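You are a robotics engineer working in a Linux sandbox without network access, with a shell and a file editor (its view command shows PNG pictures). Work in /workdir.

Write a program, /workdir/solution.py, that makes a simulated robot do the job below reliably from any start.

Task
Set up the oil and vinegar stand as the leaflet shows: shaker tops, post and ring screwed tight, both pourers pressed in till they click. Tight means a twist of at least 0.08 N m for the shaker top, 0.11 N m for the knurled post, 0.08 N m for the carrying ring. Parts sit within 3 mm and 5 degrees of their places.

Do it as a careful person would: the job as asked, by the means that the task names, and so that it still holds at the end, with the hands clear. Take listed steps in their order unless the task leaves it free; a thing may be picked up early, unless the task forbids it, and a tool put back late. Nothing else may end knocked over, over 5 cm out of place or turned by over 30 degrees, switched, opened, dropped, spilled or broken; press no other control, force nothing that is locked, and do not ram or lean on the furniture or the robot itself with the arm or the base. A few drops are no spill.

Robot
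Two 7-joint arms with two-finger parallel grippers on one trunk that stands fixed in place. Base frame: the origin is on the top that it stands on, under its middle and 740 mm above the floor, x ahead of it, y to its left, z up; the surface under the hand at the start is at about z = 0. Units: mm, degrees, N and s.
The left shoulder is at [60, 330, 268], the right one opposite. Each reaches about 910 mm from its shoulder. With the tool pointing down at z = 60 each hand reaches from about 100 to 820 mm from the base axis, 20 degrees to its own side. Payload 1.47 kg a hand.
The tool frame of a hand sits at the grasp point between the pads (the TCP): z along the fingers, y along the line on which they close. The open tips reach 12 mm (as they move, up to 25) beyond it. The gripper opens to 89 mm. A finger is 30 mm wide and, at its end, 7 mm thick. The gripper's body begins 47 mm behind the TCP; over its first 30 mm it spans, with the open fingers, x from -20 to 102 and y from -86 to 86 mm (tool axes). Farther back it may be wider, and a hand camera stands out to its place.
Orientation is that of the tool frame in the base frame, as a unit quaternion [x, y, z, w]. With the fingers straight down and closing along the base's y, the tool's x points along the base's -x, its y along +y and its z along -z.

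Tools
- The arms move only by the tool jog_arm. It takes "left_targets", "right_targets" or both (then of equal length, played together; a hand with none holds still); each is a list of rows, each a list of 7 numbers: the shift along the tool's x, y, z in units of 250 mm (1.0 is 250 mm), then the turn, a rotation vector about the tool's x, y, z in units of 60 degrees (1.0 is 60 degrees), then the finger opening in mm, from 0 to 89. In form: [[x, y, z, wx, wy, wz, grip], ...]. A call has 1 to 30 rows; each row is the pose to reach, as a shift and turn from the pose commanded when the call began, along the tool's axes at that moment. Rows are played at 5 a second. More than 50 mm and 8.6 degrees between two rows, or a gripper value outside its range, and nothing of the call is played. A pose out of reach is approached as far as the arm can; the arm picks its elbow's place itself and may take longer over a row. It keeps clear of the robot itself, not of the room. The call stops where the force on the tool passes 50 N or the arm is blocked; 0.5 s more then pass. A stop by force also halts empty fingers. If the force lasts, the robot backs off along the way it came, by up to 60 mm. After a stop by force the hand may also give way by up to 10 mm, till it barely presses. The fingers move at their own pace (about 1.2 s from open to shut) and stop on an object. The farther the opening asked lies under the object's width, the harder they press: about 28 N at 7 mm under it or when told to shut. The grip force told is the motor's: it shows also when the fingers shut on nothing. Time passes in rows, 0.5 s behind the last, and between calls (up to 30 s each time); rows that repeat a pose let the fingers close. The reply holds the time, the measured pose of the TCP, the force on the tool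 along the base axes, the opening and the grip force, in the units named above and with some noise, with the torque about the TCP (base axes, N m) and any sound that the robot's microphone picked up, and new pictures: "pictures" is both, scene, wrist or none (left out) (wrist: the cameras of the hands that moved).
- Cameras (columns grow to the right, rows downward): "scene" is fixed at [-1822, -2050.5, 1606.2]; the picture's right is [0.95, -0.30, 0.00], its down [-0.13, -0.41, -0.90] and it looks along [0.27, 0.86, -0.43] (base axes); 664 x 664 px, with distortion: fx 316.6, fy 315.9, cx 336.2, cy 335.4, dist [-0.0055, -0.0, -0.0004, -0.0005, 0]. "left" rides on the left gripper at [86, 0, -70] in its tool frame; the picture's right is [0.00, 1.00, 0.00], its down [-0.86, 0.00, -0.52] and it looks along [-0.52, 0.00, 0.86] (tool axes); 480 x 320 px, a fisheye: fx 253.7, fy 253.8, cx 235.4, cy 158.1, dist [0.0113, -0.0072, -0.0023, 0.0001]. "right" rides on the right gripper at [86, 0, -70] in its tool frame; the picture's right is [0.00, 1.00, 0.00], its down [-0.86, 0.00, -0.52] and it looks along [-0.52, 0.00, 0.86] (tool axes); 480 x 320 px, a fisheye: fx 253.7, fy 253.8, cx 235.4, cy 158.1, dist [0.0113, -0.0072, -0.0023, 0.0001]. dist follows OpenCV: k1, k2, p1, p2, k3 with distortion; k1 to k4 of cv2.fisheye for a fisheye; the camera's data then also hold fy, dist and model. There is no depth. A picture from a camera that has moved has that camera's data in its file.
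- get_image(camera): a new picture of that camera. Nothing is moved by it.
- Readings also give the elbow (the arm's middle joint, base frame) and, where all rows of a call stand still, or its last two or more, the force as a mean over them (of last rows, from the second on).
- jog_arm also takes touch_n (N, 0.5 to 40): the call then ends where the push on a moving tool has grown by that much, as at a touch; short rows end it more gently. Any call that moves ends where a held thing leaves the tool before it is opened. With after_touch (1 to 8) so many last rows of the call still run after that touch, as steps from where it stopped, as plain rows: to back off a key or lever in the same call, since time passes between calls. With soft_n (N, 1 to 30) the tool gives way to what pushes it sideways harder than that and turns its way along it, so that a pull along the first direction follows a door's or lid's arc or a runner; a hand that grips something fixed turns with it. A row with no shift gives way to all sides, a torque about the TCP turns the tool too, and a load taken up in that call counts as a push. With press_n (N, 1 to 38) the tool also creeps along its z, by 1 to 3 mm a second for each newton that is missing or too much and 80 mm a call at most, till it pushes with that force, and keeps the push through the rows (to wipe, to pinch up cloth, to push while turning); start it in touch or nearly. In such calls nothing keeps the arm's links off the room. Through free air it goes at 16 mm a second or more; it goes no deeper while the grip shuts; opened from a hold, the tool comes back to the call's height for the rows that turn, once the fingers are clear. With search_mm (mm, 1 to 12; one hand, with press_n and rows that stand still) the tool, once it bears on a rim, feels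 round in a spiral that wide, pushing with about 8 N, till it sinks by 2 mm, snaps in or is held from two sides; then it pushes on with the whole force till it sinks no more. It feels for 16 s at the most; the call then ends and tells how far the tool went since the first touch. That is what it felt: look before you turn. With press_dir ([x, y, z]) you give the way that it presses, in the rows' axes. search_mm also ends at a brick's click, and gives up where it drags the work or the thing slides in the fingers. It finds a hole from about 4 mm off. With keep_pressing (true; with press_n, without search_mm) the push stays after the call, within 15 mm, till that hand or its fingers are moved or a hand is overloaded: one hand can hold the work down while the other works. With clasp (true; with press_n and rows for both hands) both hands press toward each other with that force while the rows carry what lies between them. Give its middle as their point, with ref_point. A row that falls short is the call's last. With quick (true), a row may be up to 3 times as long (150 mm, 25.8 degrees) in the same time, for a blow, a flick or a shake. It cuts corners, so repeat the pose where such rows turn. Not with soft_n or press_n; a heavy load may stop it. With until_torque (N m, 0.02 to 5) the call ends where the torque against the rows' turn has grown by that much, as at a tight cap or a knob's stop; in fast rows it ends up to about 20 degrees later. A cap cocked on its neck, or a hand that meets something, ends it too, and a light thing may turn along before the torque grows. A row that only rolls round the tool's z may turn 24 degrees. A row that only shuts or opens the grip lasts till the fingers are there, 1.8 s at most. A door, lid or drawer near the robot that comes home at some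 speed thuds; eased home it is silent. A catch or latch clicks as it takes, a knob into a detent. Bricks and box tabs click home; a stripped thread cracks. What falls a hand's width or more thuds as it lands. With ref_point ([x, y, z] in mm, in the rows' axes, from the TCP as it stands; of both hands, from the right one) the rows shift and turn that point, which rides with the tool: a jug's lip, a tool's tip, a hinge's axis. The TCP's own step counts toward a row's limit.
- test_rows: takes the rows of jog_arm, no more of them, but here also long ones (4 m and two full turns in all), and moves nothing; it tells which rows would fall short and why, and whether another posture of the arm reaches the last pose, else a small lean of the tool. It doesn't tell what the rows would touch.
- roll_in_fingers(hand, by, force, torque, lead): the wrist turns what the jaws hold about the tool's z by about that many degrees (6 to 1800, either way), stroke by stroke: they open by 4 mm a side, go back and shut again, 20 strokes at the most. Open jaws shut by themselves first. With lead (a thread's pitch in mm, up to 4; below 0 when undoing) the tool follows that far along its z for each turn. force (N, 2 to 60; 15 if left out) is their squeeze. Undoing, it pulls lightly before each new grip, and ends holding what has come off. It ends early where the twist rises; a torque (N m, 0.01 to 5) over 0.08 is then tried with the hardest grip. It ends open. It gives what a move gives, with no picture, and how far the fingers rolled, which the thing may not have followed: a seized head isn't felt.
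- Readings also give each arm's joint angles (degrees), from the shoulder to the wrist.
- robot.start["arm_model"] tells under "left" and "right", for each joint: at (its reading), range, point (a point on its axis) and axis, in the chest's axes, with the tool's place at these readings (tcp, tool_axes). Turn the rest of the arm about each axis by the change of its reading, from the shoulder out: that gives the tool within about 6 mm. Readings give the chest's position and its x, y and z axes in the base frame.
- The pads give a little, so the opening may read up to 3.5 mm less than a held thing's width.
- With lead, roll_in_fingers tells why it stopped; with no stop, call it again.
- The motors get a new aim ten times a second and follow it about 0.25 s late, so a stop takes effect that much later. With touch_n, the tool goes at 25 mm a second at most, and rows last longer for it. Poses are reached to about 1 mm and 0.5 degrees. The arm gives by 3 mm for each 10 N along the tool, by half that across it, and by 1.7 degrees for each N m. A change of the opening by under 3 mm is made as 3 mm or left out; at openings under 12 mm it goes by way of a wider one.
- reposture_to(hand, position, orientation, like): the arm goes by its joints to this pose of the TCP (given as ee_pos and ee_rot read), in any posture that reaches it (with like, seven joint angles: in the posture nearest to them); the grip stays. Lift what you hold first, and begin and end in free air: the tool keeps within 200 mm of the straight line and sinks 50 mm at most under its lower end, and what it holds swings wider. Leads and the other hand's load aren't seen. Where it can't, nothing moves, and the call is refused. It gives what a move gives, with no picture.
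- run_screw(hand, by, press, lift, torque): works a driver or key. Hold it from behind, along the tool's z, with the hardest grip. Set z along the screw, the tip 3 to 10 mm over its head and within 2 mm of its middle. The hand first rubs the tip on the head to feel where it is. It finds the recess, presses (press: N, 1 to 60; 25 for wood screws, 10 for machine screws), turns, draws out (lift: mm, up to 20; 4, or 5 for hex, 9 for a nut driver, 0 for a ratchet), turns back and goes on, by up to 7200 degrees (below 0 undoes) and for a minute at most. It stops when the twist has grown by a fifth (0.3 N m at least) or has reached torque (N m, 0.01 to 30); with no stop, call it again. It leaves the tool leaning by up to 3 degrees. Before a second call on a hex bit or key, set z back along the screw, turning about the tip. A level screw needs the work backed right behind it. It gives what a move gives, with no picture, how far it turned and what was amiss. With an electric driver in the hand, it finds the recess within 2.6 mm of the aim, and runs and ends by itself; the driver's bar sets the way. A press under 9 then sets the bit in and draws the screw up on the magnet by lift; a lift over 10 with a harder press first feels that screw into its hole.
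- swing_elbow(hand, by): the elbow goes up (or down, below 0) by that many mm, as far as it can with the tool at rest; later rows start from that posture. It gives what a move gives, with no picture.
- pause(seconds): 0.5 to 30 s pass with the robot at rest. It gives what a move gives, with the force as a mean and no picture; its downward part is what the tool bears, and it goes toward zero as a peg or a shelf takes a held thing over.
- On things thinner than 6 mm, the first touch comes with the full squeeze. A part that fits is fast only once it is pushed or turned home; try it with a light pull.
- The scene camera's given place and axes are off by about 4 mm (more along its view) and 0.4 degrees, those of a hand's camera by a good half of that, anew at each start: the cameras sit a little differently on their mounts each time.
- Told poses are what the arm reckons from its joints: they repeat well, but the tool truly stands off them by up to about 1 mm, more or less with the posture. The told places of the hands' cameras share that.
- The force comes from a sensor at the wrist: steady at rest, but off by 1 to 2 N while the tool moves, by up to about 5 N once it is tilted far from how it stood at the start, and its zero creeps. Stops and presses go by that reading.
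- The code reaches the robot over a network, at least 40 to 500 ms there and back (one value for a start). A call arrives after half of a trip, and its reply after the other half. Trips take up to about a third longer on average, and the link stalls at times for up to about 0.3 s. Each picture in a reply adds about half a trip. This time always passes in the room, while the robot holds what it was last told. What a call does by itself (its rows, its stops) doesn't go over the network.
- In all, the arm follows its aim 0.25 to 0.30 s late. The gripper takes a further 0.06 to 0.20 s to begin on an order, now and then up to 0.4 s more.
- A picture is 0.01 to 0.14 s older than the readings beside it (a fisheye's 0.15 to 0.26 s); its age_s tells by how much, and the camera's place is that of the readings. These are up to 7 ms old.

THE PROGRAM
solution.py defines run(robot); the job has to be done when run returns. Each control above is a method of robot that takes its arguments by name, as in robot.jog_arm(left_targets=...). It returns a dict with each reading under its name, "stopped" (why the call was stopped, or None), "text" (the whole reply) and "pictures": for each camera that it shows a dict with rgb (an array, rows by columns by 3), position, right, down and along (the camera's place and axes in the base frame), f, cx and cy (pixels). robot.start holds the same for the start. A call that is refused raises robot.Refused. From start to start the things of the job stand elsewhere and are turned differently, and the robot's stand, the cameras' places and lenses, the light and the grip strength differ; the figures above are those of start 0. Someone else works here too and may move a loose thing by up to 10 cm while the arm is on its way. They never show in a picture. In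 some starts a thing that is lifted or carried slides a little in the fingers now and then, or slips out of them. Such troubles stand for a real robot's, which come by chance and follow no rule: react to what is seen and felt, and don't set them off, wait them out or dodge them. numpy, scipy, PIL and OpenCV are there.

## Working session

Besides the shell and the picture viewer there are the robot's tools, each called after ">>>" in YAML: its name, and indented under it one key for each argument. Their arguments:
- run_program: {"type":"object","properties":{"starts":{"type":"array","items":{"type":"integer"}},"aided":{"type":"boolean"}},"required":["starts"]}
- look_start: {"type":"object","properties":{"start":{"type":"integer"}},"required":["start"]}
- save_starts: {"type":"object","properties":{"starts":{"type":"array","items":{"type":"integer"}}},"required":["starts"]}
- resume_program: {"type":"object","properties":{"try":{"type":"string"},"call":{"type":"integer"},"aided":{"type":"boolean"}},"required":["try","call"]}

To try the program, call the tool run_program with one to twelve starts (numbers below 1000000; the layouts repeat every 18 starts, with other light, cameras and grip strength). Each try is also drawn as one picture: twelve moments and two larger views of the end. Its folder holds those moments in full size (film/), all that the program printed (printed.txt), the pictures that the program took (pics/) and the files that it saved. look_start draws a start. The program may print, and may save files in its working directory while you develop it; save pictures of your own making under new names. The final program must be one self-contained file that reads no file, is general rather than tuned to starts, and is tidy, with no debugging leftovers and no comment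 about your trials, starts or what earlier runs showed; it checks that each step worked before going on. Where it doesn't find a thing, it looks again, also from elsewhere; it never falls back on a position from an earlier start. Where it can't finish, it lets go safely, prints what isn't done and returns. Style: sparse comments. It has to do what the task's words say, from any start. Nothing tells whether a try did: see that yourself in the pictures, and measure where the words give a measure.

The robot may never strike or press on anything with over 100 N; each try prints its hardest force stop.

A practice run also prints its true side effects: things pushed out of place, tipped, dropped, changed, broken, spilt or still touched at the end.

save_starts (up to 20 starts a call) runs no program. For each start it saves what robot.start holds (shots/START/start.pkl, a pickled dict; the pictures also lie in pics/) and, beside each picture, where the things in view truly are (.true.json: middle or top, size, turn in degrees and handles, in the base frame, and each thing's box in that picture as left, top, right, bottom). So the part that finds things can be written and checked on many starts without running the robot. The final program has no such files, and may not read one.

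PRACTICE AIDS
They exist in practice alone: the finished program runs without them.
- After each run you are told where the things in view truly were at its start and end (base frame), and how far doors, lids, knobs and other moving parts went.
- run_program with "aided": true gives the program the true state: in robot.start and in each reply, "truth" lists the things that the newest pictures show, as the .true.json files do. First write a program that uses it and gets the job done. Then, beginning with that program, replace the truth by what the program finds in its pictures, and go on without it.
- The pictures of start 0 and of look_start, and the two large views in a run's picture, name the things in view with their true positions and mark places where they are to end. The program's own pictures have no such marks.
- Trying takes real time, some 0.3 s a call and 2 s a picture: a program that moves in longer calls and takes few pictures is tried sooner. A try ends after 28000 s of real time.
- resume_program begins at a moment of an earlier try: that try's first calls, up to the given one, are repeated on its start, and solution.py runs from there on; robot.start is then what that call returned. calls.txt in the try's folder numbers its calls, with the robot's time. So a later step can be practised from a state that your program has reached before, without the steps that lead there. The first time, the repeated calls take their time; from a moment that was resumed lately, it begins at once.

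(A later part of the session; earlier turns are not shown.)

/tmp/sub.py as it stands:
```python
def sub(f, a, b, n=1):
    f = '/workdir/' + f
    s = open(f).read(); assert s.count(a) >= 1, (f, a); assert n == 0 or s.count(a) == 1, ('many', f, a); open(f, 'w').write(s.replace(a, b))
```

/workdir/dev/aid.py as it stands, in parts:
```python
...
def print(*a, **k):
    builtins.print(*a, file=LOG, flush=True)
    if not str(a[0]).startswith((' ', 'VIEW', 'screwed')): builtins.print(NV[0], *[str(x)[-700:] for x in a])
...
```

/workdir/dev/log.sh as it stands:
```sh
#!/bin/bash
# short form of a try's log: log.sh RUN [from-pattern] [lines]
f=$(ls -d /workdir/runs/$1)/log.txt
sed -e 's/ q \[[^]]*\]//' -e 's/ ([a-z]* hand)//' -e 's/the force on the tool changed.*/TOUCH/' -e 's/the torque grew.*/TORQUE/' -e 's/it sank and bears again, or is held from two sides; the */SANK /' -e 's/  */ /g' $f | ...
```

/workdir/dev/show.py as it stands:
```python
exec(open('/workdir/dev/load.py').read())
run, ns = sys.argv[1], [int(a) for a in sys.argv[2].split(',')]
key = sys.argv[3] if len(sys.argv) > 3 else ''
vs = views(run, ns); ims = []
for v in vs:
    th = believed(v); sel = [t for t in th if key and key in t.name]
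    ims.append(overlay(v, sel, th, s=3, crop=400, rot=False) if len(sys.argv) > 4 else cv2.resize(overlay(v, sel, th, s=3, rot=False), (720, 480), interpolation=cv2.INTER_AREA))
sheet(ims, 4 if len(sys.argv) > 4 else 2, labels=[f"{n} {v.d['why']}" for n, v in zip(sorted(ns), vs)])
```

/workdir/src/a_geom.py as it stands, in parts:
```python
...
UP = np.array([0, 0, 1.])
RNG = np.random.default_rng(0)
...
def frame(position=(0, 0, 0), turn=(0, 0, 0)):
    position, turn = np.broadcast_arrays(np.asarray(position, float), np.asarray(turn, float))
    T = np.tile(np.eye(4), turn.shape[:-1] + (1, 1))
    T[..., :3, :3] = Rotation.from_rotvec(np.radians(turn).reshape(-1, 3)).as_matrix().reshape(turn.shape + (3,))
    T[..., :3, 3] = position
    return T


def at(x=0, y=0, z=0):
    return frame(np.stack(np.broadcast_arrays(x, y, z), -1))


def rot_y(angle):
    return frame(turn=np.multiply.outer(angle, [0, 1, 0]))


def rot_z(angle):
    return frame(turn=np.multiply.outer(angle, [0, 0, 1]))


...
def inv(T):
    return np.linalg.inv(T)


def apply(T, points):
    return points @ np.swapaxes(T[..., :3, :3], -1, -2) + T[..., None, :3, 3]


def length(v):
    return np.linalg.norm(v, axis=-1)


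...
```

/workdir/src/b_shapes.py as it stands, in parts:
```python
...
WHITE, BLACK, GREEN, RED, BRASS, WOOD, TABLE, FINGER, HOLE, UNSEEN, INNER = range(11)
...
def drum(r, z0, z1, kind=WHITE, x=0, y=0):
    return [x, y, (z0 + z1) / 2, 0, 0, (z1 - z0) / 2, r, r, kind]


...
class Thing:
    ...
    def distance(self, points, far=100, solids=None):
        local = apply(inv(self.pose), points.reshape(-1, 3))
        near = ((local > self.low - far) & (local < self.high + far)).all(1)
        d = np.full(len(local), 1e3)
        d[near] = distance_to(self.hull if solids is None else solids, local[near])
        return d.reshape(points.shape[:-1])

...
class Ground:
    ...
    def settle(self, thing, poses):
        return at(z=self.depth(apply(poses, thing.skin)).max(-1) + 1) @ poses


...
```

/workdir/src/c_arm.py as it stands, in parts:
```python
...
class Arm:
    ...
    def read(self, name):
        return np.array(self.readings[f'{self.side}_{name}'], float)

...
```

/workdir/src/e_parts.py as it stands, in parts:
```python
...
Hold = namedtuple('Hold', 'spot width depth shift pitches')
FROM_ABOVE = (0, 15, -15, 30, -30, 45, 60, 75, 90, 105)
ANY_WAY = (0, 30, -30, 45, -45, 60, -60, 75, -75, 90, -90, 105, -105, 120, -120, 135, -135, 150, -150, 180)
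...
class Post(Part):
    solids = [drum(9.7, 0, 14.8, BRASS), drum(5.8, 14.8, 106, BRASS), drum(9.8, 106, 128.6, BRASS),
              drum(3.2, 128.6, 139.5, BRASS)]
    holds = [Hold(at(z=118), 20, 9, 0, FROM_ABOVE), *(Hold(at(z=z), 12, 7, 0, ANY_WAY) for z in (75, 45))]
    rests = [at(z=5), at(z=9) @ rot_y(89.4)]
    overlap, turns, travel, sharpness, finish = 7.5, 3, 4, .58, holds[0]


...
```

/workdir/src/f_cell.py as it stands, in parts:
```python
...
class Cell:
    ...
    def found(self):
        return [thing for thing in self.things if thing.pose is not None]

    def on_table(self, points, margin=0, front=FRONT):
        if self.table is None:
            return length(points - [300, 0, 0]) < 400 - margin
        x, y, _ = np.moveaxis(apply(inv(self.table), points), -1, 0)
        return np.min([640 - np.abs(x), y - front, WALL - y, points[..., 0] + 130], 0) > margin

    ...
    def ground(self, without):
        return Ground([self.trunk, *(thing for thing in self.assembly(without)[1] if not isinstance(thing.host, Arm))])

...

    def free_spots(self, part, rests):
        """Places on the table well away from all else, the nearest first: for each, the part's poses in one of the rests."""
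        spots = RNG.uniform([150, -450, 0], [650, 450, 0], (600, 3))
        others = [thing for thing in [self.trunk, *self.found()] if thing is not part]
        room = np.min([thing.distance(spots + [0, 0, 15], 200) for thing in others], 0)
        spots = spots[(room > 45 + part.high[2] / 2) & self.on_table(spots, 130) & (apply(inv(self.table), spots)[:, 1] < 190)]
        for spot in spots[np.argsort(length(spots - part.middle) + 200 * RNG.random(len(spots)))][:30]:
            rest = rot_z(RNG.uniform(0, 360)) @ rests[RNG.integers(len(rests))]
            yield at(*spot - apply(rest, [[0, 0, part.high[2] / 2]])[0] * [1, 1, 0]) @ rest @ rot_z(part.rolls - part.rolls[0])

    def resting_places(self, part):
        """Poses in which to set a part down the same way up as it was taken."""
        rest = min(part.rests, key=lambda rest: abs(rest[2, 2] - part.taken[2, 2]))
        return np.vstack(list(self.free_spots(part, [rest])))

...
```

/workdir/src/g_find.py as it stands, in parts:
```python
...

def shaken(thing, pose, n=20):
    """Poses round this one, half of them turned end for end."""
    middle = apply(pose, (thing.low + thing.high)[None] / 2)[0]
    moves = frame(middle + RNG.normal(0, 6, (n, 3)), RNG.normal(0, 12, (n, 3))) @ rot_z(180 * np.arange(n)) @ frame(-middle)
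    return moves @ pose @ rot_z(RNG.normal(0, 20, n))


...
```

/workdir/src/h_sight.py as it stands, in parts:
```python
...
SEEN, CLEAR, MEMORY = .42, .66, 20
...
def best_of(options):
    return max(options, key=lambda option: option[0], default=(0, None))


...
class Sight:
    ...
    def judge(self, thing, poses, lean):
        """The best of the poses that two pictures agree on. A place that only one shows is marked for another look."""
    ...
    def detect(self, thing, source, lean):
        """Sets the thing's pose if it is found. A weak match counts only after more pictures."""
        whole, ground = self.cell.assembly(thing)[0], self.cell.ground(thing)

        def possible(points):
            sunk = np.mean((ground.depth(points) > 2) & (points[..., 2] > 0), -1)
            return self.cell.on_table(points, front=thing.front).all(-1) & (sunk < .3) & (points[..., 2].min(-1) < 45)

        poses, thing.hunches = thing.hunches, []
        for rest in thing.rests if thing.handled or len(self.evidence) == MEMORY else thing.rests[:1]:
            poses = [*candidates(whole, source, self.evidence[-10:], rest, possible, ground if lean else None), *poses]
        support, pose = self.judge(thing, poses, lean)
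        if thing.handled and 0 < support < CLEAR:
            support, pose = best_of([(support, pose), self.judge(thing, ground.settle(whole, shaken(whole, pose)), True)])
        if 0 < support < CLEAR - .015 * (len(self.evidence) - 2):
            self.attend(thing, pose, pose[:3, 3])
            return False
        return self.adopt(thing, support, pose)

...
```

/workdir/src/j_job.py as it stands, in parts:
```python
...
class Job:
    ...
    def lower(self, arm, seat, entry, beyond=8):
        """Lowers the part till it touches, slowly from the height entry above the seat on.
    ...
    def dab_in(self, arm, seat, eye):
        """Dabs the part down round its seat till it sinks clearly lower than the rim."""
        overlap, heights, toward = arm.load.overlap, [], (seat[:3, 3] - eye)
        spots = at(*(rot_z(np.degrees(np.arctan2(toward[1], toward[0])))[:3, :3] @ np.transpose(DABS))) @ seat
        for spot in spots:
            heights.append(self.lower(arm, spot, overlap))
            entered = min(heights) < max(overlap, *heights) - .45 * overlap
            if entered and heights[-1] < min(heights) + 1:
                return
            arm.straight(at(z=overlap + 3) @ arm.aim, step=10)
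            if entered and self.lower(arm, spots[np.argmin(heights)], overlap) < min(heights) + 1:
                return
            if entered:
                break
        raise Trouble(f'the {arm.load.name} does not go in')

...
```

View /tmp/m.png

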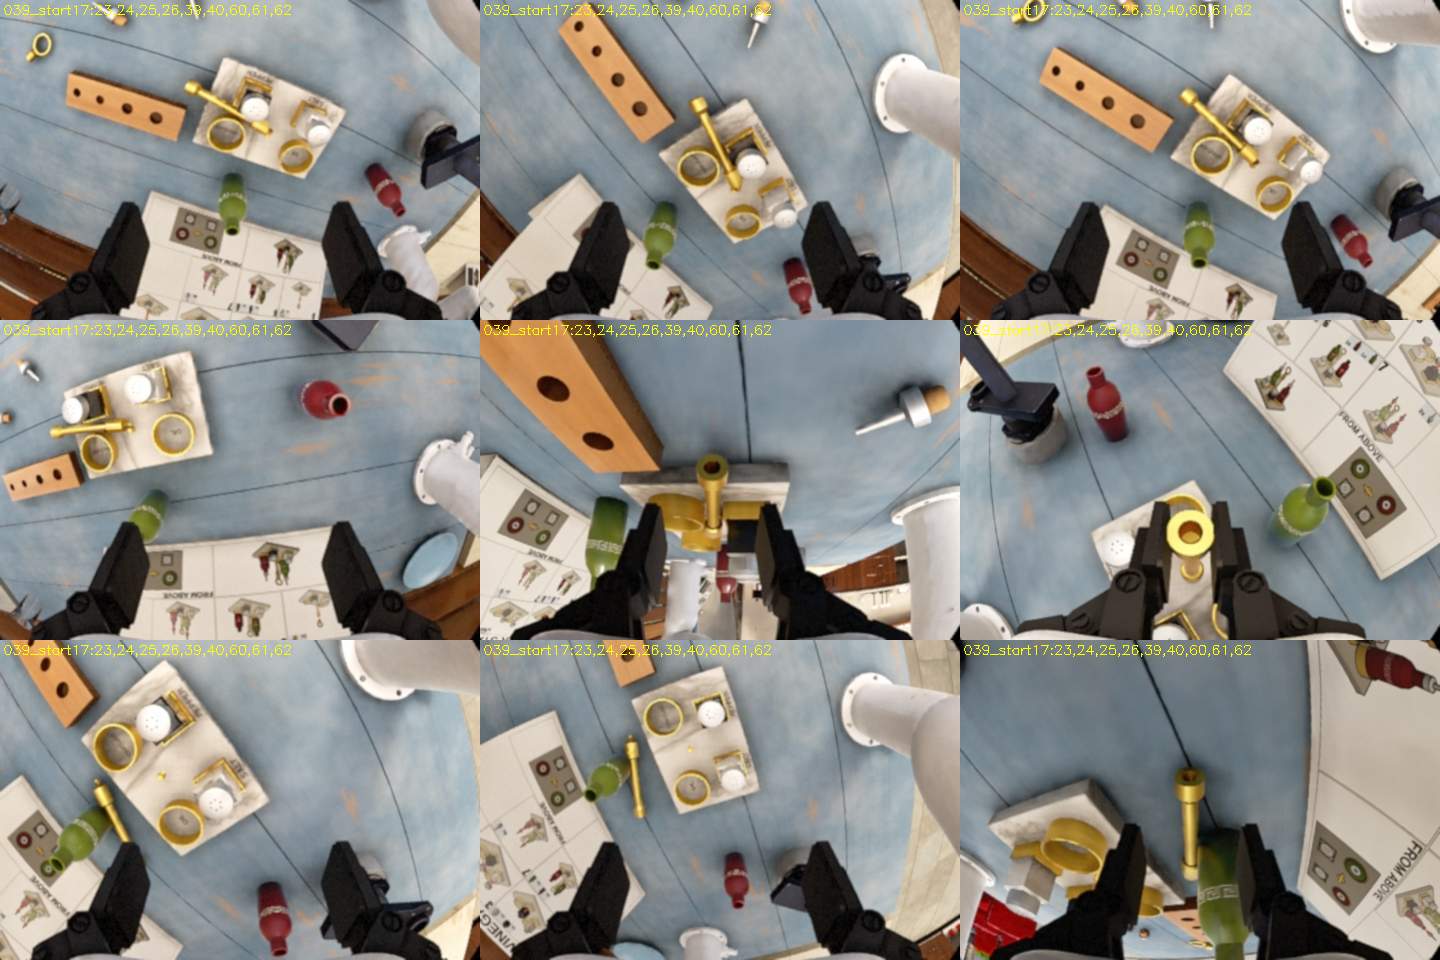

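```bash
cd /workdir && cat > /tmp/h.py <<'E'
import glob,re,collections
out=collections.defaultdict(list)
for f in sorted(glob.glob('runs/03[3-9]*/log.txt')):
    last=None
    for l in open(f):
        m=re.match(r'\s+dab (.*) h (\S+) fit (\S+)',l)
        if m: last=m
        if l.startswith('VIEW') and 'check_seated' in l and last:
            out[last[1].split()[-1]].append((float(last[3]),float(last[2]),f.split('/')[1])); last=None
for k,v in out.items():
    v.sort(); print(k,len(v),v[0],v[len(v)//2][:2],v[-4:])
E
python /tmp/h.py; cat src/a_geom.py | head -30; cat dev/restudy.py | head -30; cat dev/mkresume.py
```

```text
shaker 48 (-1.7, -1.7, '034_start3') (0.5, 3.1) [(1.3, 0.8, '034_start6'), (1.9, 6.4, '039_start18'), (2.2, 2.6, '033_start9'), (4.6, 4.1, '035_start5')]
top 49 (0.0, 0.5, '038_start4') (1.2, 0.8) [(1.8, 0.8, '034_start2'), (1.8, 1.1, '039_start18'), (1.9, 1.6, '033_start11'), (2.3, 0.6, '035_start16')]
post 27 (-1.1, 0.6, '039_start18') (0.4, 0.1) [(7.7, 6.6, '039_start17'), (7.9, 8.2, '033_start11'), (10.0, 9.1, '039_start17'), (10.3, 10.4, '039_start17')]
ring 22 (-0.7, -0.5, '039_start19') (-0.0, 0.4) [(0.5, -0.3, '035_start16'), (0.5, 0.3, '039_start16'), (0.5, 1.1, '034_start6'), (0.6, 0.0, '033_start11')]
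bottle 44 (-3.2, 0.9, '034_start2') (0.2, 0.5) [(1.3, 0.2, '034_start6'), (1.3, 0.2, '039_start16'), (3.9, 4.4, '035_start8'), (6.7, 6.7, '039_start20')]
pourer 44 (-2.3, -1.8, '033_start1') (-1.0, -0.9) [(-0.5, -0.3, '033_start12'), (-0.4, -0.3, '035_start8'), (-0.4, -0.1, '039_start8'), (1.3, 1.8, '039_start8')]
"""Sets up the oil and vinegar stand: finds the parts with the hand cameras, then fits them in the leaflet's order."""
from collections import Counter, namedtuple
from copy import copy

import cv2
import numpy as np
from scipy.sparse.csgraph import dijkstra
from scipy.spatial.distance import cdist
from scipy.spatial.transform import Rotation

HANDS = ('left', 'right')
OPEN = 89.0
FRONT, WALL = -390, 490  # the table's edges, from the middle of the stand
UP = np.array([0, 0, 1.])
RNG = np.random.default_rng(0)


class Trouble(Exception):
    """A step did not go as planned."""


# ---------------------------------------------------------------- poses (4 x 4, mm and degrees)

def unit(v):
    return v / (np.linalg.norm(v, axis=-1, keepdims=True) + 1e-12)


def frame(position=(0, 0, 0), turn=(0, 0, 0)):
    position, turn = np.broadcast_arrays(np.asarray(position, float), np.asarray(turn, float))
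    T = np.tile(np.eye(4), turn.shape[:-1] + (1, 1))
exec(open('/workdir/dev/load.py').read()); exec(open('/workdir/dev/truthpose.py').read())
if os.environ.get('PATCH'): exec(open(os.environ['PATCH']).read())
def job_for(s):
    st = pickle.load(open(f'/workdir/shots/{s % 18}/start.pkl', 'rb'))
    return Job(type('R', (), dict(start=st, Refused=Exception)))
def err(th, vs):
    ts = [t for v in vs for t in v.truth if th.name in t['name']]
    if not ts: return -1
    return min(length((th.pose - true_pose(t))[:3, 3]) if th.name == 'leaflet' else length((t['centre'] - th.middle)[:2]) for t in ts)
if __name__ == '__main__':
  for run in sys.argv[1:]:
    for folder in sorted(glob.glob(f'/workdir/runs/{run}*')):
        s = int(folder.split('start')[-1]); job = job_for(s); cell, sight = job.cell, job.sight; t0 = time.time()
        vs = []; line = {}
        for f in sorted(glob.glob(folder + '/v???.pkl'))[:14]:
            v = load_view(f)
            if v.d['why'] in ('pick', 'bring_over'): break
            vs.append(v); v.evidence = Evidence(v, cell.found()); sight.study(v)
            for th in cell.found(): line.setdefault(th, len(vs))
            if len(cell.found()) == len(cell.things): break
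        out = [f"{th.name.split()[-1] if th.name != 'shaker top' else 'top'}@{line[th]}:{err(th, vs):.0f}" + '!!!' * int(err(th, vs) > 9) if th in line else th.name + ' MISSING' for th in cell.things]
        print(os.path.basename(folder), len(vs), f'{time.time() - t0:.0f}s', ' '.join(out), flush=True)
# mkresume.py RUN VIEW : writes dev/resume.py, which starts from what was believed at that view
import pickle, sys, numpy as np
run, n = sys.argv[1], int(sys.argv[2])
d = pickle.load(open(f'/workdir/runs/{run}/v{n:03d}.pkl', 'rb'))
state = [(name, None if P is None else P.round(3).tolist(), h) for name, P, h in d['things']]
open('/workdir/dev/resume.py', 'w').write(f'''
STATE = {state!r}
def fold_arms(self):
    cell = self.cell
    for t, (n, P, h) in zip(cell.things, STATE): t.pose = None if P is None else np.array(P)
    for t, (n, P, h) in zip(cell.things, STATE):
        if h and P: t.ride_on(t.base); t.home = True
        if not P: t.handled = True
    cell.set_table(cell.things[0].pose)
    self.sight.prior = around(np.array({sys.argv[3]}), 100)
    self.parts = self.parts[:{sys.argv[4]}]
Job.fold_arms = fold_arms
_run2 = run
def run(robot):
    row = [[0, 0, 0, 0, 0, 0, 89]]
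    robot.jog_arm(left_targets=row, right_targets=row, pictures='none')
    robot.start.update(robot.pause(seconds=1))
    robot.start['pictures'] = dict((s, robot.get_image(camera=s)['pictures'][s]) for s in HANDS)
    _run2(robot)
''')
calls = [l.split() for l in open(f'/workdir/runs/{run}/calls.txt')]
print([c for c in calls if c[-1] == 'get_image'][n - 1], [(n, h) for n, P, h in state], [t for t in d['truth'] if 'top' in t['name']])
```

```bash
cd /workdir && for a in "033_start11|h 8.2 fit 7.9" "039_start20|h 6.7 fit 6.7" "035_start5|h 4.1 fit 4.6" "035_start8|h 4.4 fit 3.9"; do dev/log.sh "${a%|*}" "${a#*|}" 8; echo; done; cat > /tmp/t.py <<'E'
exec(open('/workdir/dev/restudy.py').read().split("if __name__")[0])
import matplotlib
E
sed -n 30,81p src/a_geom.py; cat src/c_arm.py
```

```text
 dab knurled post h 8.2 fit 7.9
dabs knurled post 5
 309 r jog5 [261.8 -23.8 165.6] w 19.6 F [-0.9 -0.1 6.5] Tz -0.02 
 311 r jog1 [261.8 -23.8 165.7] w 30.0 F [0. 0.2 0.3] Tz -0.02 
 312 r jog3 [261. -26.3 221.2] w 30.0 F [-0.1 -0.1 0.4] Tz -0.02 
VIEW 27 check_seated right cpu 19
 fit plinth 0.69 moved [ 0.2 0.2 -0.3] [ 0. 0. -0.2] truth [251.0, -32.0, 20.0] -44.0 0 err [ 0.8 -0.3 61.4]
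 fit knurled post 0.29 moved [ 0.3 -0.2 0.5] [-0.1 1.8 -0. ] truth [256.0, -37.0, 90.0] 19.0 0 err [ 6.7 13.2 3.9]

 dab vinegar bottle h 6.7 fit 6.7
 543 r jog5 [389.7 -33.3 149.2] w 20.8 F [-3.3 -1.9 8. ] Tz 0.00 
 545 r jog1 [389.6 -33.5 149.2] w 30.5 F [-0.9 0.5 0.2] Tz -0.01 
 547 r jog3 [375.7 -31. 201.8] w 30.5 F [-0.8 0.8 0.1] Tz -0.02 
VIEW 41 check_seated right cpu 29
 fit plinth 0.76 moved [-0.1 0.2 -0.3] [ 0. 0. -0.1] truth [450.0, -5.0, 20.0] 180.0 0 err [ 0.3 -0.5 63.7]
 fit vinegar bottle 0.87 moved [-0.4 -0.8 0.2] [-0.6 0.2 -0.1] truth [392.0, -34.0, 78.0] 93.0 0 err [-0.2 -1.3 -0.1]
 552 l jog1 [375.7 512.4 486.3] w 47.2 F [-0.4 -0.3 0.4] Tz -0.01 

 dab salt shaker h 4.1 fit 4.6
 84 l jog5 [ 298.9 -131. 76.2] w 34.0 F [-0.7 0.5 8.5] Tz 0.01 
 86 l jog1 [ 298.8 -130.8 76.1] w 44.0 F [-0.1 0.1 0.5] Tz -0.01 
 88 l jog3 [ 298. -129.1 131.2] w 44.0 F [-0.2 0.4 -0.2] Tz -0.02 
VIEW 8 check_seated left cpu 8
 fit plinth 0.78 moved [ 0.4 -0.6 -0.4] [ 0. 0. -0.1] truth [357.0, -138.0, 20.0] -45.0 0 err [-0.5 -0.3 18.1]
 fit salt shaker 0.8 moved [-0. -0. 0.2] [0.1 0.3 0.3] truth [299.0, -131.0, 49.0] 45.0 0 err [-0.1 -0.6 -0.3]
 93 r jog1 [ 243.1 -644.9 487. ] w 60.0 F [-0.1 -0.3 0.1] Tz 0.00 

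 dab vinegar bottle h 4.4 fit 3.9
 885 r jog5 [328.1 -54.9 140.2] w 21.6 F [ 0.8 -1.1 7.8] Tz 0.08 {'stops so far': '1, the hardest at 86 N'}
 887 r jog1 [328.1 -54.9 140.1] w 32.0 F [-0.5 -0.1 -0.3] Tz -0.01 {'stops so far': '1, the hardest at 86 N'}
 888 r jog3 [383.5 -70.1 152.4] w 32.0 F [-0.1 0. -0.1] Tz 0.02 {'stops so far': '1, the hardest at 86 N'}
VIEW 86 check_seated right cpu 128
 fit plinth 0.84 moved [-0.2 -0.4 0.3] [0. 0. 0.] truth [251.0, -32.0, 20.0] -45.0 0 err [-1.2 1.1 64.3]
 fit vinegar bottle 0.8 moved [ 0.1 0.1 -0.2] [0.1 0.2 0.1] truth [313.0, -51.0, 78.0] -117.0 0 err [-0.6 0.3 0.1]
 892 l jog1 [417.7 267.6 486.9] w 32.8 F [ 0.7 -0.9 -1. ] Tz -0.01 {'stops so far': '1, the hardest at 86 N'}

    T = np.tile(np.eye(4), turn.shape[:-1] + (1, 1))
    T[..., :3, :3] = Rotation.from_rotvec(np.radians(turn).reshape(-1, 3)).as_matrix().reshape(turn.shape + (3,))
    T[..., :3, 3] = position
    return T


def at(x=0, y=0, z=0):
    return frame(np.stack(np.broadcast_arrays(x, y, z), -1))


def rot_y(angle):
    return frame(turn=np.multiply.outer(angle, [0, 1, 0]))


def rot_z(angle):
    return frame(turn=np.multiply.outer(angle, [0, 0, 1]))


def turn_of(T):
    return Rotation.from_matrix(T[..., :3, :3]).as_rotvec(degrees=True)


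def inv(T):
    return np.linalg.inv(T)


def apply(T, points):
    return points @ np.swapaxes(T[..., :3, :3], -1, -2) + T[..., None, :3, 3]


def length(v):
    return np.linalg.norm(v, axis=-1)


def angle_between(a, b):
    return np.degrees(np.arccos(np.clip(np.sum(unit(a) * unit(b), -1), -1, 1)))


def pointing_down(yaw, pitch=0):
    """A positive pitch raises the camera's side of the hand."""
    return rot_z(yaw) @ rot_y(180 + np.asarray(pitch))


def between(A, B, step, angle):
    """Poses on the straight way from A to B, without A."""
    D = inv(A) @ B
    shift, turn = D[:3, 3], turn_of(D)
    n = int(max(length(shift) / step, length(turn) / angle)) + 1
    share = np.arange(1, n + 1)[:, None] / n
    return A @ frame(share * shift, share * turn)


# ---------------------------------------------------------------- arms

FOLDED = np.array([0, -45, 0, 125, 0, 100, 0.])


class Arm:
    """One arm's kinematics, with the third joint kept still (at zero the elbow is up), and its jog commands."""

    def __init__(self, robot, side, readings):
        self.robot, self.side, self.readings = robot, side, readings
        model = readings['arm_model'][side]
        chest = at(*readings['chest position'])
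        chest[:3, :3] = np.transpose(readings['chest axes'])
        self.zero = np.array(model['at'])
        self.limits = np.array(model['range']) + [4, -4]
        self.limits[5, 0] = 12
        self.points = apply(chest, np.array(model['point']))
        self.axes = unit(np.array(model['axis']) @ chest[:3, :3].T)
        self.cross = np.cross(np.eye(3), self.axes[:, None])
        tool = at(*model['tcp'])
        tool[:3, :3] = np.transpose(model['tool_axes'])
        self.tool = chest @ tool
        self.base = self.points[0] * [1, 1, 0]
        self.outward = np.sign(self.forward(FOLDED[None])[2][0, 3, 1] * self.base[1])
        self.aim, self.grip = self.pose, min(self.width, OPEN)
        self.load = self.hold = self.held_width = self.grasp = None
        self.heard = ''
        self.parked, self.failed = FOLDED, np.zeros((0, 7))

    def read(self, name):
        return np.array(self.readings[f'{self.side}_{name}'], float)

    @property
    def pose(self):
        return frame(self.read('ee_pos'), Rotation.from_quat(self.read('ee_rot')).as_rotvec(degrees=True))

    @property
    def joints(self):
        return self.read('joint angles')

    @property
    def width(self):
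        return float(self.read('width'))

    def forward(self, q):
        """Tool poses, joint points and joint axes for rows of joint angles."""
        a = np.radians(q - self.zero)[:, :, None, None]
        turns = np.eye(3) + np.sin(a) * self.cross + (1 - np.cos(a)) * (self.cross @ self.cross)
        T = np.tile(np.eye(4), (len(q), 1, 1))
        points, axes = np.empty((2, len(q), 7, 3))
        R, t = T[:, :3, :3], T[:, :3, 3]
        for i in range(7):
            points[:, i], axes[:, i] = R @ self.points[i] + t, R @ self.axes[i]
            R[:] = R @ turns[:, i]
            t[:] = points[:, i] - R @ self.points[i]
        return T @ self.tool, points, axes

    def facing(self, points):
        d = points - self.base
        return np.degrees(np.arctan2(d[..., 1], d[..., 0])) * np.sign(self.axes[0, 2])

    def solve(self, poses, seed=None):
        """Joint angles for the poses, and which of the poses are within reach."""
        poses = poses.reshape(-1, 4, 4)
        q = np.zeros((len(poses), 7)) + ([0, 0, 0, 105, 0, 75, 0] if seed is None else seed)
        if seed is None:
            q[:, 0] = self.facing(poses[:, :3, 3] - 250 * poses[:, :3, 2])
            T, _, axes = self.forward(q)
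            D = inv(T) @ poses
            roll = np.degrees(np.arctan2(D[:, 1, 0] - D[:, 0, 1], D[:, 0, 0] + D[:, 1, 1]))
            q[:, 6] = roll * np.sign(np.sum(axes[:, 6] * T[:, :3, 2], 1))
        left = np.arange(len(q))
        for _ in range(25):
            if not len(left):
                break
            T, points, axes = self.forward(q[left])
            miss = np.hstack([(poses[left, :3, 3] - T[:, :3, 3]) / 300, np.radians(turn_of(poses[left] @ inv(T)))])
            J = np.concatenate([np.cross(axes, T[:, None, :3, 3] - points) / 300, axes], 2)
            J[:, 2] = 0
            step = (J @ np.linalg.solve(J.transpose(0, 2, 1) @ J + 2e-3 * np.eye(6), miss[..., None]))[..., 0]
            q[left] += np.degrees(step / np.maximum(1, 2 * np.abs(step).max(1, keepdims=True)))
            left = left[np.abs(miss).max(1) > 5e-4]
        q = (q + 180) % 360 - 180
        ok = self.allows(q)
        ok[left] = False
        return q, ok

    def allows(self, q):
        return ((q > self.limits[:, 0]) & (q < self.limits[:, 1])).all(-1) & (q[..., 3] > 24)

    def shuns(self, q):
        """Whether the postures are close to one that the arm failed to take."""
        return (np.abs(q[:, None] - self.failed)[..., :6].max(-1) < 8).any(1)

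    def links(self, q):
        """Tool poses, and balls round the upper arm and the forearm; the last two are housings that stand out sideways."""
        T, points, axes = self.forward(q)
        shoulder, elbow, wrist = points[:, 1], points[:, 3], points[:, 5]
        bend = wrist + axes[:, 4] * np.sum((elbow - wrist) * axes[:, 4], 1, keepdims=True)
        centres = [wrist + (bend - wrist) * k for k in (0, .2, .4, .6, .8, 1)]
        centres += [elbow, points[:, 2], (points[:, 2] + shoulder) / 2, (wrist + T[:, :3, 3] - 247 * T[:, :3, 2]) / 2]
        centres += [elbow + 62 * self.outward * axes[:, 3], bend + 35 * self.outward * axes[:, 3]]
        return T, np.stack(centres, 1), np.array([55, 48, 48, 50, 50, 50, 62, 62, 68, 52, 48, 48.])

    def balls(self, q, opening, load=None):
        T, centres, radii = self.links(q)
        hand = hand_balls(opening) if load is None else np.vstack([hand_balls(opening), load])
        return np.hstack([centres, apply(T, hand[:, :3])]), np.r_[radii, hand[:, 3]]

    def load_balls(self):
        if self.load is None:
            return None
        balls = self.load.balls()
        return np.c_[apply(self.load.local, balls[:, :3]), balls[:, 3]]

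    def spill_angle(self, q):
        if self.load is None or not self.load.spills:
            return np.zeros(len(q))
        return angle_between((self.forward(q)[0] @ self.load.local)[:, :3, 2], UP)

    def levelled(self, q):
        """Postures near to these in which an open vessel in the hand stands upright."""
        if not self.spill_angle(q).any():
            return q
        poses = self.forward(q)[0]
        axis = (poses @ self.load.local)[:, :3, 2]
        righting = frame(turn=unit(np.cross(axis, UP)) * angle_between(axis, UP)[:, None])
        poses[:, :3, :3] = (righting @ poses)[:, :3, :3]
        q, ok = self.solve(poses, q)
        return q[ok]

    def call(self, tool, **options):
        try:
            reply = getattr(self.robot, tool)(**options)
        except self.robot.Refused as refusal:
            raise Trouble(f'{tool} was refused: {refusal}')
        self.readings.update(reply)
        self.heard += str(reply.get('heard', ''))
        return reply

    def lost_load(self):
        return self.load is not None and self.width < self.held_width - 4

    def jog(self, poses, hold=0, **options):
        """Plays the poses as rows. Returns the reply; only a stop that the options ask for is no trouble."""
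        D = inv(self.aim) @ poses
        rows = np.c_[D[:, :3, 3] / 250, turn_of(D) / 60, np.full(len(D), self.grip)].tolist()
        reply = self.call('jog_arm', pictures='none', **{f'{self.side}_targets': rows + rows[-1:] * hold}, **options)
        short = any('out of reach' in key for key in reply)
        self.aim = self.pose if reply['stopped'] or short or 'press_n' in options else poses[-1]
        if self.load is None and 'left the tool' in (reply['stopped'] or ''):
            return self.straight(poses[-1], step=10, **options)
        if reply['stopped'] and not ('asked' in reply['stopped'] or 'press_n' in options) or short:
            raise Trouble(reply['stopped'] or 'out of reach')
        return reply

    def follow(self, poses, hold=0, **options):
        for start in range(0, len(poses), 26):
            reply = self.jog(poses[start:start + 26], hold if start + 26 >= len(poses) else 0, **options)
            if reply['stopped']:
                break
        return reply

    def straight(self, pose, step=25, hold=0, **options):
        return self.follow(between(self.aim, pose, step, 5), hold, **options)

        self.grip = float(np.clip(opening, 0, OPEN))
        return self.jog(self.aim[None])

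    def repose(self, q):
        pose = self.forward(q[None])[0][0]
        self.failed = np.vstack([self.failed, q])
        reply = self.call('reposture_to', hand=self.side, position=pose[:3, 3].tolist(), like=q.tolist(),
                          orientation=Rotation.from_matrix(pose[:3, :3]).as_quat().tolist())
        self.failed = self.failed[:-1]
        self.aim = self.pose if reply['stopped'] else pose
        if reply['stopped'] or self.lost_load():
            raise Trouble(reply['stopped'] or f'the {self.load.name} slipped out')
```

```bash
cd /workdir && export OMP_NUM_THREADS=1 && cat > /tmp/e.py <<'E'
exec(open('/tmp/sub.py').read())
sub('src/f_cell.py', '''        spots = RNG.uniform([150, -450, 0], [650, 450, 0], (600, 3))
        others = [thing for thing in [self.trunk, *self.found()] if thing is not part]
        room = np.min([thing.distance(spots + [0, 0, 15], 200) for thing in others], 0)
        spots = spots[(room > 45 + part.high[2] / 2) & self.on_table(spots, 130) & (apply(inv(self.table), spots)[:, 1] < 190)]
        for spot in spots[np.argsort(length(spots - part.middle) + 200 * RNG.random(len(spots)))][:30]:
            rest = rot_z(RNG.uniform(0, 360)) @ rests[RNG.integers(len(rests))]
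            yield at(*spot - apply(rest, [[0, 0, part.high[2] / 2]])[0] * [1, 1, 0]) @ rest @ rot_z(part.rolls - part.rolls[0])
''', '''        poses = frame(RNG.uniform([100, -550, 0], [700, 550, 0], (n, 3))) @ rot_z(RNG.uniform(0, 360, n)) @ RNG.choice(rests, n)
        points = apply(poses, part.skin[::4])
        room = np.min([thing.distance(points) for thing in [self.trunk, *self.found()] if thing is not part], (0, 2))
        room *= (self.on_table(points, 90) & (apply(inv(self.table), points)[..., 1] < 220)).all(1)
        cost = length(points.mean(1) - part.middle) + 200 * RNG.random(n) - 30 * room.clip(0, 50)
        return poses[np.argsort(cost)[:30], None] @ rot_z(part.rolls - part.rolls[0])
''')
sub('src/f_cell.py', 'def free_spots(self, part, rests):', 'def free_spots(self, part, rests, n=1500):')
sub('src/f_cell.py', 'np.vstack(list(self.free_spots(part, [rest])))', 'np.vstack(self.free_spots(part, [rest]))')
sub('src/e_parts.py', '''              drum(3.2, 128.6, 139.5, BRASS)]
    holds = [Hold(at(z=118), 20, 9, 0, FROM_ABOVE), *(Hold(at(z=z), 12, 7, 0, ANY_WAY) for z in (75, 45))]''',
'''              drum(3.2, 128.6, 139.5, BRASS), drum(4.8, 0, 1, HOLE)]
    holds = [Hold(at(z=118), 20, 9, 0, FROM_ABOVE),
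             *(Hold(at(z=z), width, 7, 0, ANY_WAY) for z, width in ((118, 20), (75, 12), (45, 12), (8, 20)))]''')
sub('src/g_find.py', '''    moves = frame(middle + RNG.normal(0, 6, (n, 3)), RNG.normal(0, 12, (n, 3))) @ rot_z(180 * np.arange(n)) @ frame(-middle)
    return moves @ pose @ rot_z(RNG.normal(0, 20, n))''', '''    moves = frame(middle + RNG.normal(0, 6, (n, 3)), RNG.normal(0, [12, 12, 24], (n, 3)) * np.linspace(0, 1.5, n)[:, None])
    return pose @ moves @ rot_y(180 * np.arange(n)) @ frame(-middle)''')
sub('src/g_find.py', '''    middle = apply(pose, (thing.low + thing.high)[None] / 2)[0]
    moves''', '''    middle = (thing.low + thing.high) / 2
    moves''')
sub('src/h_sight.py', '''        if thing.handled and 0 < support < CLEAR:
            support, pose = best_of([(support, pose), self.judge(thing, ground.settle(whole, shaken(whole, pose)), True)])
''', '''        if thing.handled and support:
            other = self.judge(thing, ground.settle(whole, shaken(whole, pose)), True)
            support, pose = other if other[0] > support + .04 else (support, pose)
''')
sub('src/j_job.py', '''        for spot in spots:
            heights.append(self.lower(arm, spot, overlap))
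            entered = min(heights) < max(overlap, *heights) - .45 * overlap
''', '''        slid = max(0, (arm.pose @ arm.grasp - arm.load.pose)[2, 3])
        for spot in spots:
            heights.append(self.lower(arm, spot, overlap))
            entered = min(heights) < np.clip(max(heights), overlap, overlap + slid + 2) - .45 * overlap
''')
E
python /tmp/e.py; cat dev/refinds.py
```

```text
exec(open('/workdir/dev/refind.py').read().split("if __name__ == '__main__':\n    vs")[0])
for r in sys.argv[1:]:
  for d in sorted(glob.glob(f'/workdir/runs/{r}*')):
    if not os.path.exists(d + '/log.txt'): continue
    V = [l.split() for l in open(d + '/log.txt') if l.startswith('VIEW')]; why = {int(l[1]): l[2] for l in V}
    first = min([n for n in why if why[n] == 'pick'], default=999)
    for a in sorted(why):
        if a > first and why[a] == 'search' and why[a - 1] != 'search':
            b = a
            while why.get(b + 1) == 'search' and b < a + 11: b += 1
            if b > a: replay(os.path.basename(d), a, b, 'x', True)
```

```bash
cd /workdir && export OMP_NUM_THREADS=1 && cat > /tmp/e.py <<'E'
exec(open('/tmp/sub.py').read())
sub('src/g_find.py', '''    middle = (thing.low + thing.high) / 2
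    moves = frame(middle + RNG.normal(0, 6, (n, 3)), RNG.normal(0, [12, 12, 24], (n, 3)) * np.linspace(0, 1.5, n)[:, None])
''', '''    middle, share = (thing.low + thing.high) / 2, np.linspace(0, 1.2, n)[:, None] ** 2
    moves = frame(middle + RNG.normal(0, 6 * np.maximum(share, UP)), RNG.normal(0, 12 * np.maximum(share, 1.7 * UP)))
''')
sub('src/g_find.py', 'def shaken(thing, pose, n=20):', 'def shaken(thing, pose, n=30):')
E
python /tmp/e.py; (timeout 550 python dev/refinds.py 039_start17 039_start2 039_start8 033 > /tmp/a.txt 2>&1 &  timeout 550 python dev/refinds.py 034 035 039_start18 039_start19 > /tmp/b.txt 2>&1; wait); cat /tmp/a.txt /tmp/b.txt
```

```text
039_start17 23 knurled post @ 4 err 2 tilt 87 heading -54 ([328.0, -189.0, 28.0], 21.0, 87)
039_start17 42 knurled post @ 4 err 2 tilt 87 heading -48 ([337.0, -197.0, 27.0], -143.0, 86)
039_start17 53 knurled post @ 4 err 1 tilt 148 heading -93 ([289.0, -173.0, 81.0], 18.0, 147)
039_start17 60 knurled post @ 2 err 10 tilt 89 heading -63 ([358.0, -43.0, 10.0], 27.0, 90)
039_start17 65 knurled post MISSING [([411.0, -50.0, 10.0], 71.0, 90)]
039_start20 29 carrying ring @ 2 err 1 tilt 98 heading -19 ([404.0, 178.0, 7.0], -109.0, 98)
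039_start20 48 pourer @ 2 err 1 tilt 89 heading 93 ([214.0, -34.0, 11.0], -177.0, 90)
039_start8 39 pourer @ 2 err 2 tilt 95 heading -24 ([331.0, -204.0, 11.0], 64.0, 90)
033_start1 39 vinegar bottle @ 2 err 1 tilt 0 heading -180 ([142.0, 51.0, 58.0], -104.0, 0)
033_start11 12 shaker top @ 2 err 1 tilt 0 heading -180 ([278.0, -243.0, 9.0], -134.0, 0)
033_start11 28 knurled post @ 2 err 1 tilt 1 heading -5 ([256.0, -37.0, 90.0], 19.0, 0)
033_start12 29 carrying ring @ 2 err 2 tilt 98 heading 161 ([482.0, -412.0, 7.0], 69.0, 98)
033_start12 40 vinegar bottle @ 2 err 2 tilt 3 heading 141 ([217.0, 100.0, 58.0], -1.0, 0)
033_start13 7 salt shaker @ 2 err 6 tilt 177 heading -12 ([71.0, -115.0, 29.0], -7.0, 0)
033_start13 47 pourer @ 2 err 2 tilt 90 heading -119 ([499.0, -319.0, 11.0], -31.0, 90)
034_start2 43 pourer @ 2 err 1 tilt 90 heading 120 ([232.0, 9.0, 11.0], -150.0, 90)
034_start3 12 pepper shaker @ 2 err 1 tilt 0 heading -180 ([417.0, 137.0, 29.0], 159.0, 0)
034_start3 15 pepper shaker @ 2 err 4 tilt 75 heading 31 ([397.0, 37.0, 29.0], 180.0, 68)
034_start3 22 pepper shaker @ 3 err 3 tilt 69 heading 34 ([397.0, 37.0, 29.0], 180.0, 68)
034_start3 31 pepper shaker @ 4 err 2 tilt 67 heading 32 ([397.0, 37.0, 29.0], 180.0, 68)
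034_start6 12 pepper shaker @ 3 err 0 tilt 0 heading -180 ([236.0, 139.0, 29.0], 58.0, 0)
035_start10 13 shaker top @ 2 err 1 tilt 6 heading -155 ([439.0, -236.0, 9.0], 157.0, 0)
035_start15 19 shaker top @ 2 err 1 tilt 0 heading -180 ([288.0, -229.0, 9.0], 7.0, 0)
035_start16 18 shaker top @ 3 err 1 tilt 0 heading -180 ([506.0, 138.0, 9.0], 175.0, 0)
035_start16 39 vinegar bottle @ 6 err 1 tilt 0 heading -180 ([631.0, -97.0, 58.0], -83.0, 0)
035_start5 23 knurled post @ 2 err 1 tilt 0 heading -180 ([546.0, -207.0, 75.0], -30.0, 0)
035_start8 38 vinegar bottle @ 4 err 2 tilt 93 heading -109 ([486.0, -50.0, 21.0], 172.0, 92)
035_start8 49 vinegar bottle MISSING []
035_start8 82 vinegar bottle @ 2 err 1 tilt 91 heading 89 ([618.0, -208.0, 22.0], 0.0, 91)
039_start18 40 pourer @ 2 err 2 tilt 88 heading 53 ([147.0, -231.0, 11.0], 143.0, 90)
039_start19 39 pourer @ 2 err 1 tilt 90 heading 160 ([392.0, 33.0, 11.0], 70.0, 90)
```

```bash
cd /workdir && export OMP_NUM_THREADS=1 && python dev/refind.py 039_start17 60 61 post | cut -c1-100; python dev/refind.py 039_start17 65 66 post | cut -c1-100 | tail -22; python dev/show.py 039_start17 60,61,62,65,66,67,39,40 post c
```

```text
  verify 2 0 0.7 [354. -34.  10.] [-0.45  0.89  0.01]
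  verify 2 0 0 [379. -89.  75.] [0. 0. 1.]
  verify 2 0 0 [379. -90.  75.] [0. 0. 1.]
039_start17 60 knurled post @ 2 err 10 tilt 89 heading -63 ([358.0, -43.0, 10.0], 27.0, 90)
  verify 2 0 0.58 [419. -53.  10.] [ 0.94 -0.33  0.01]
  verify 2 0 0.66 [417. -53.  10.] [ 0.95 -0.33  0.01]
039_start17 65 knurled post MISSING [([411.0, -50.0, 10.0], 71.0, 90)]
```

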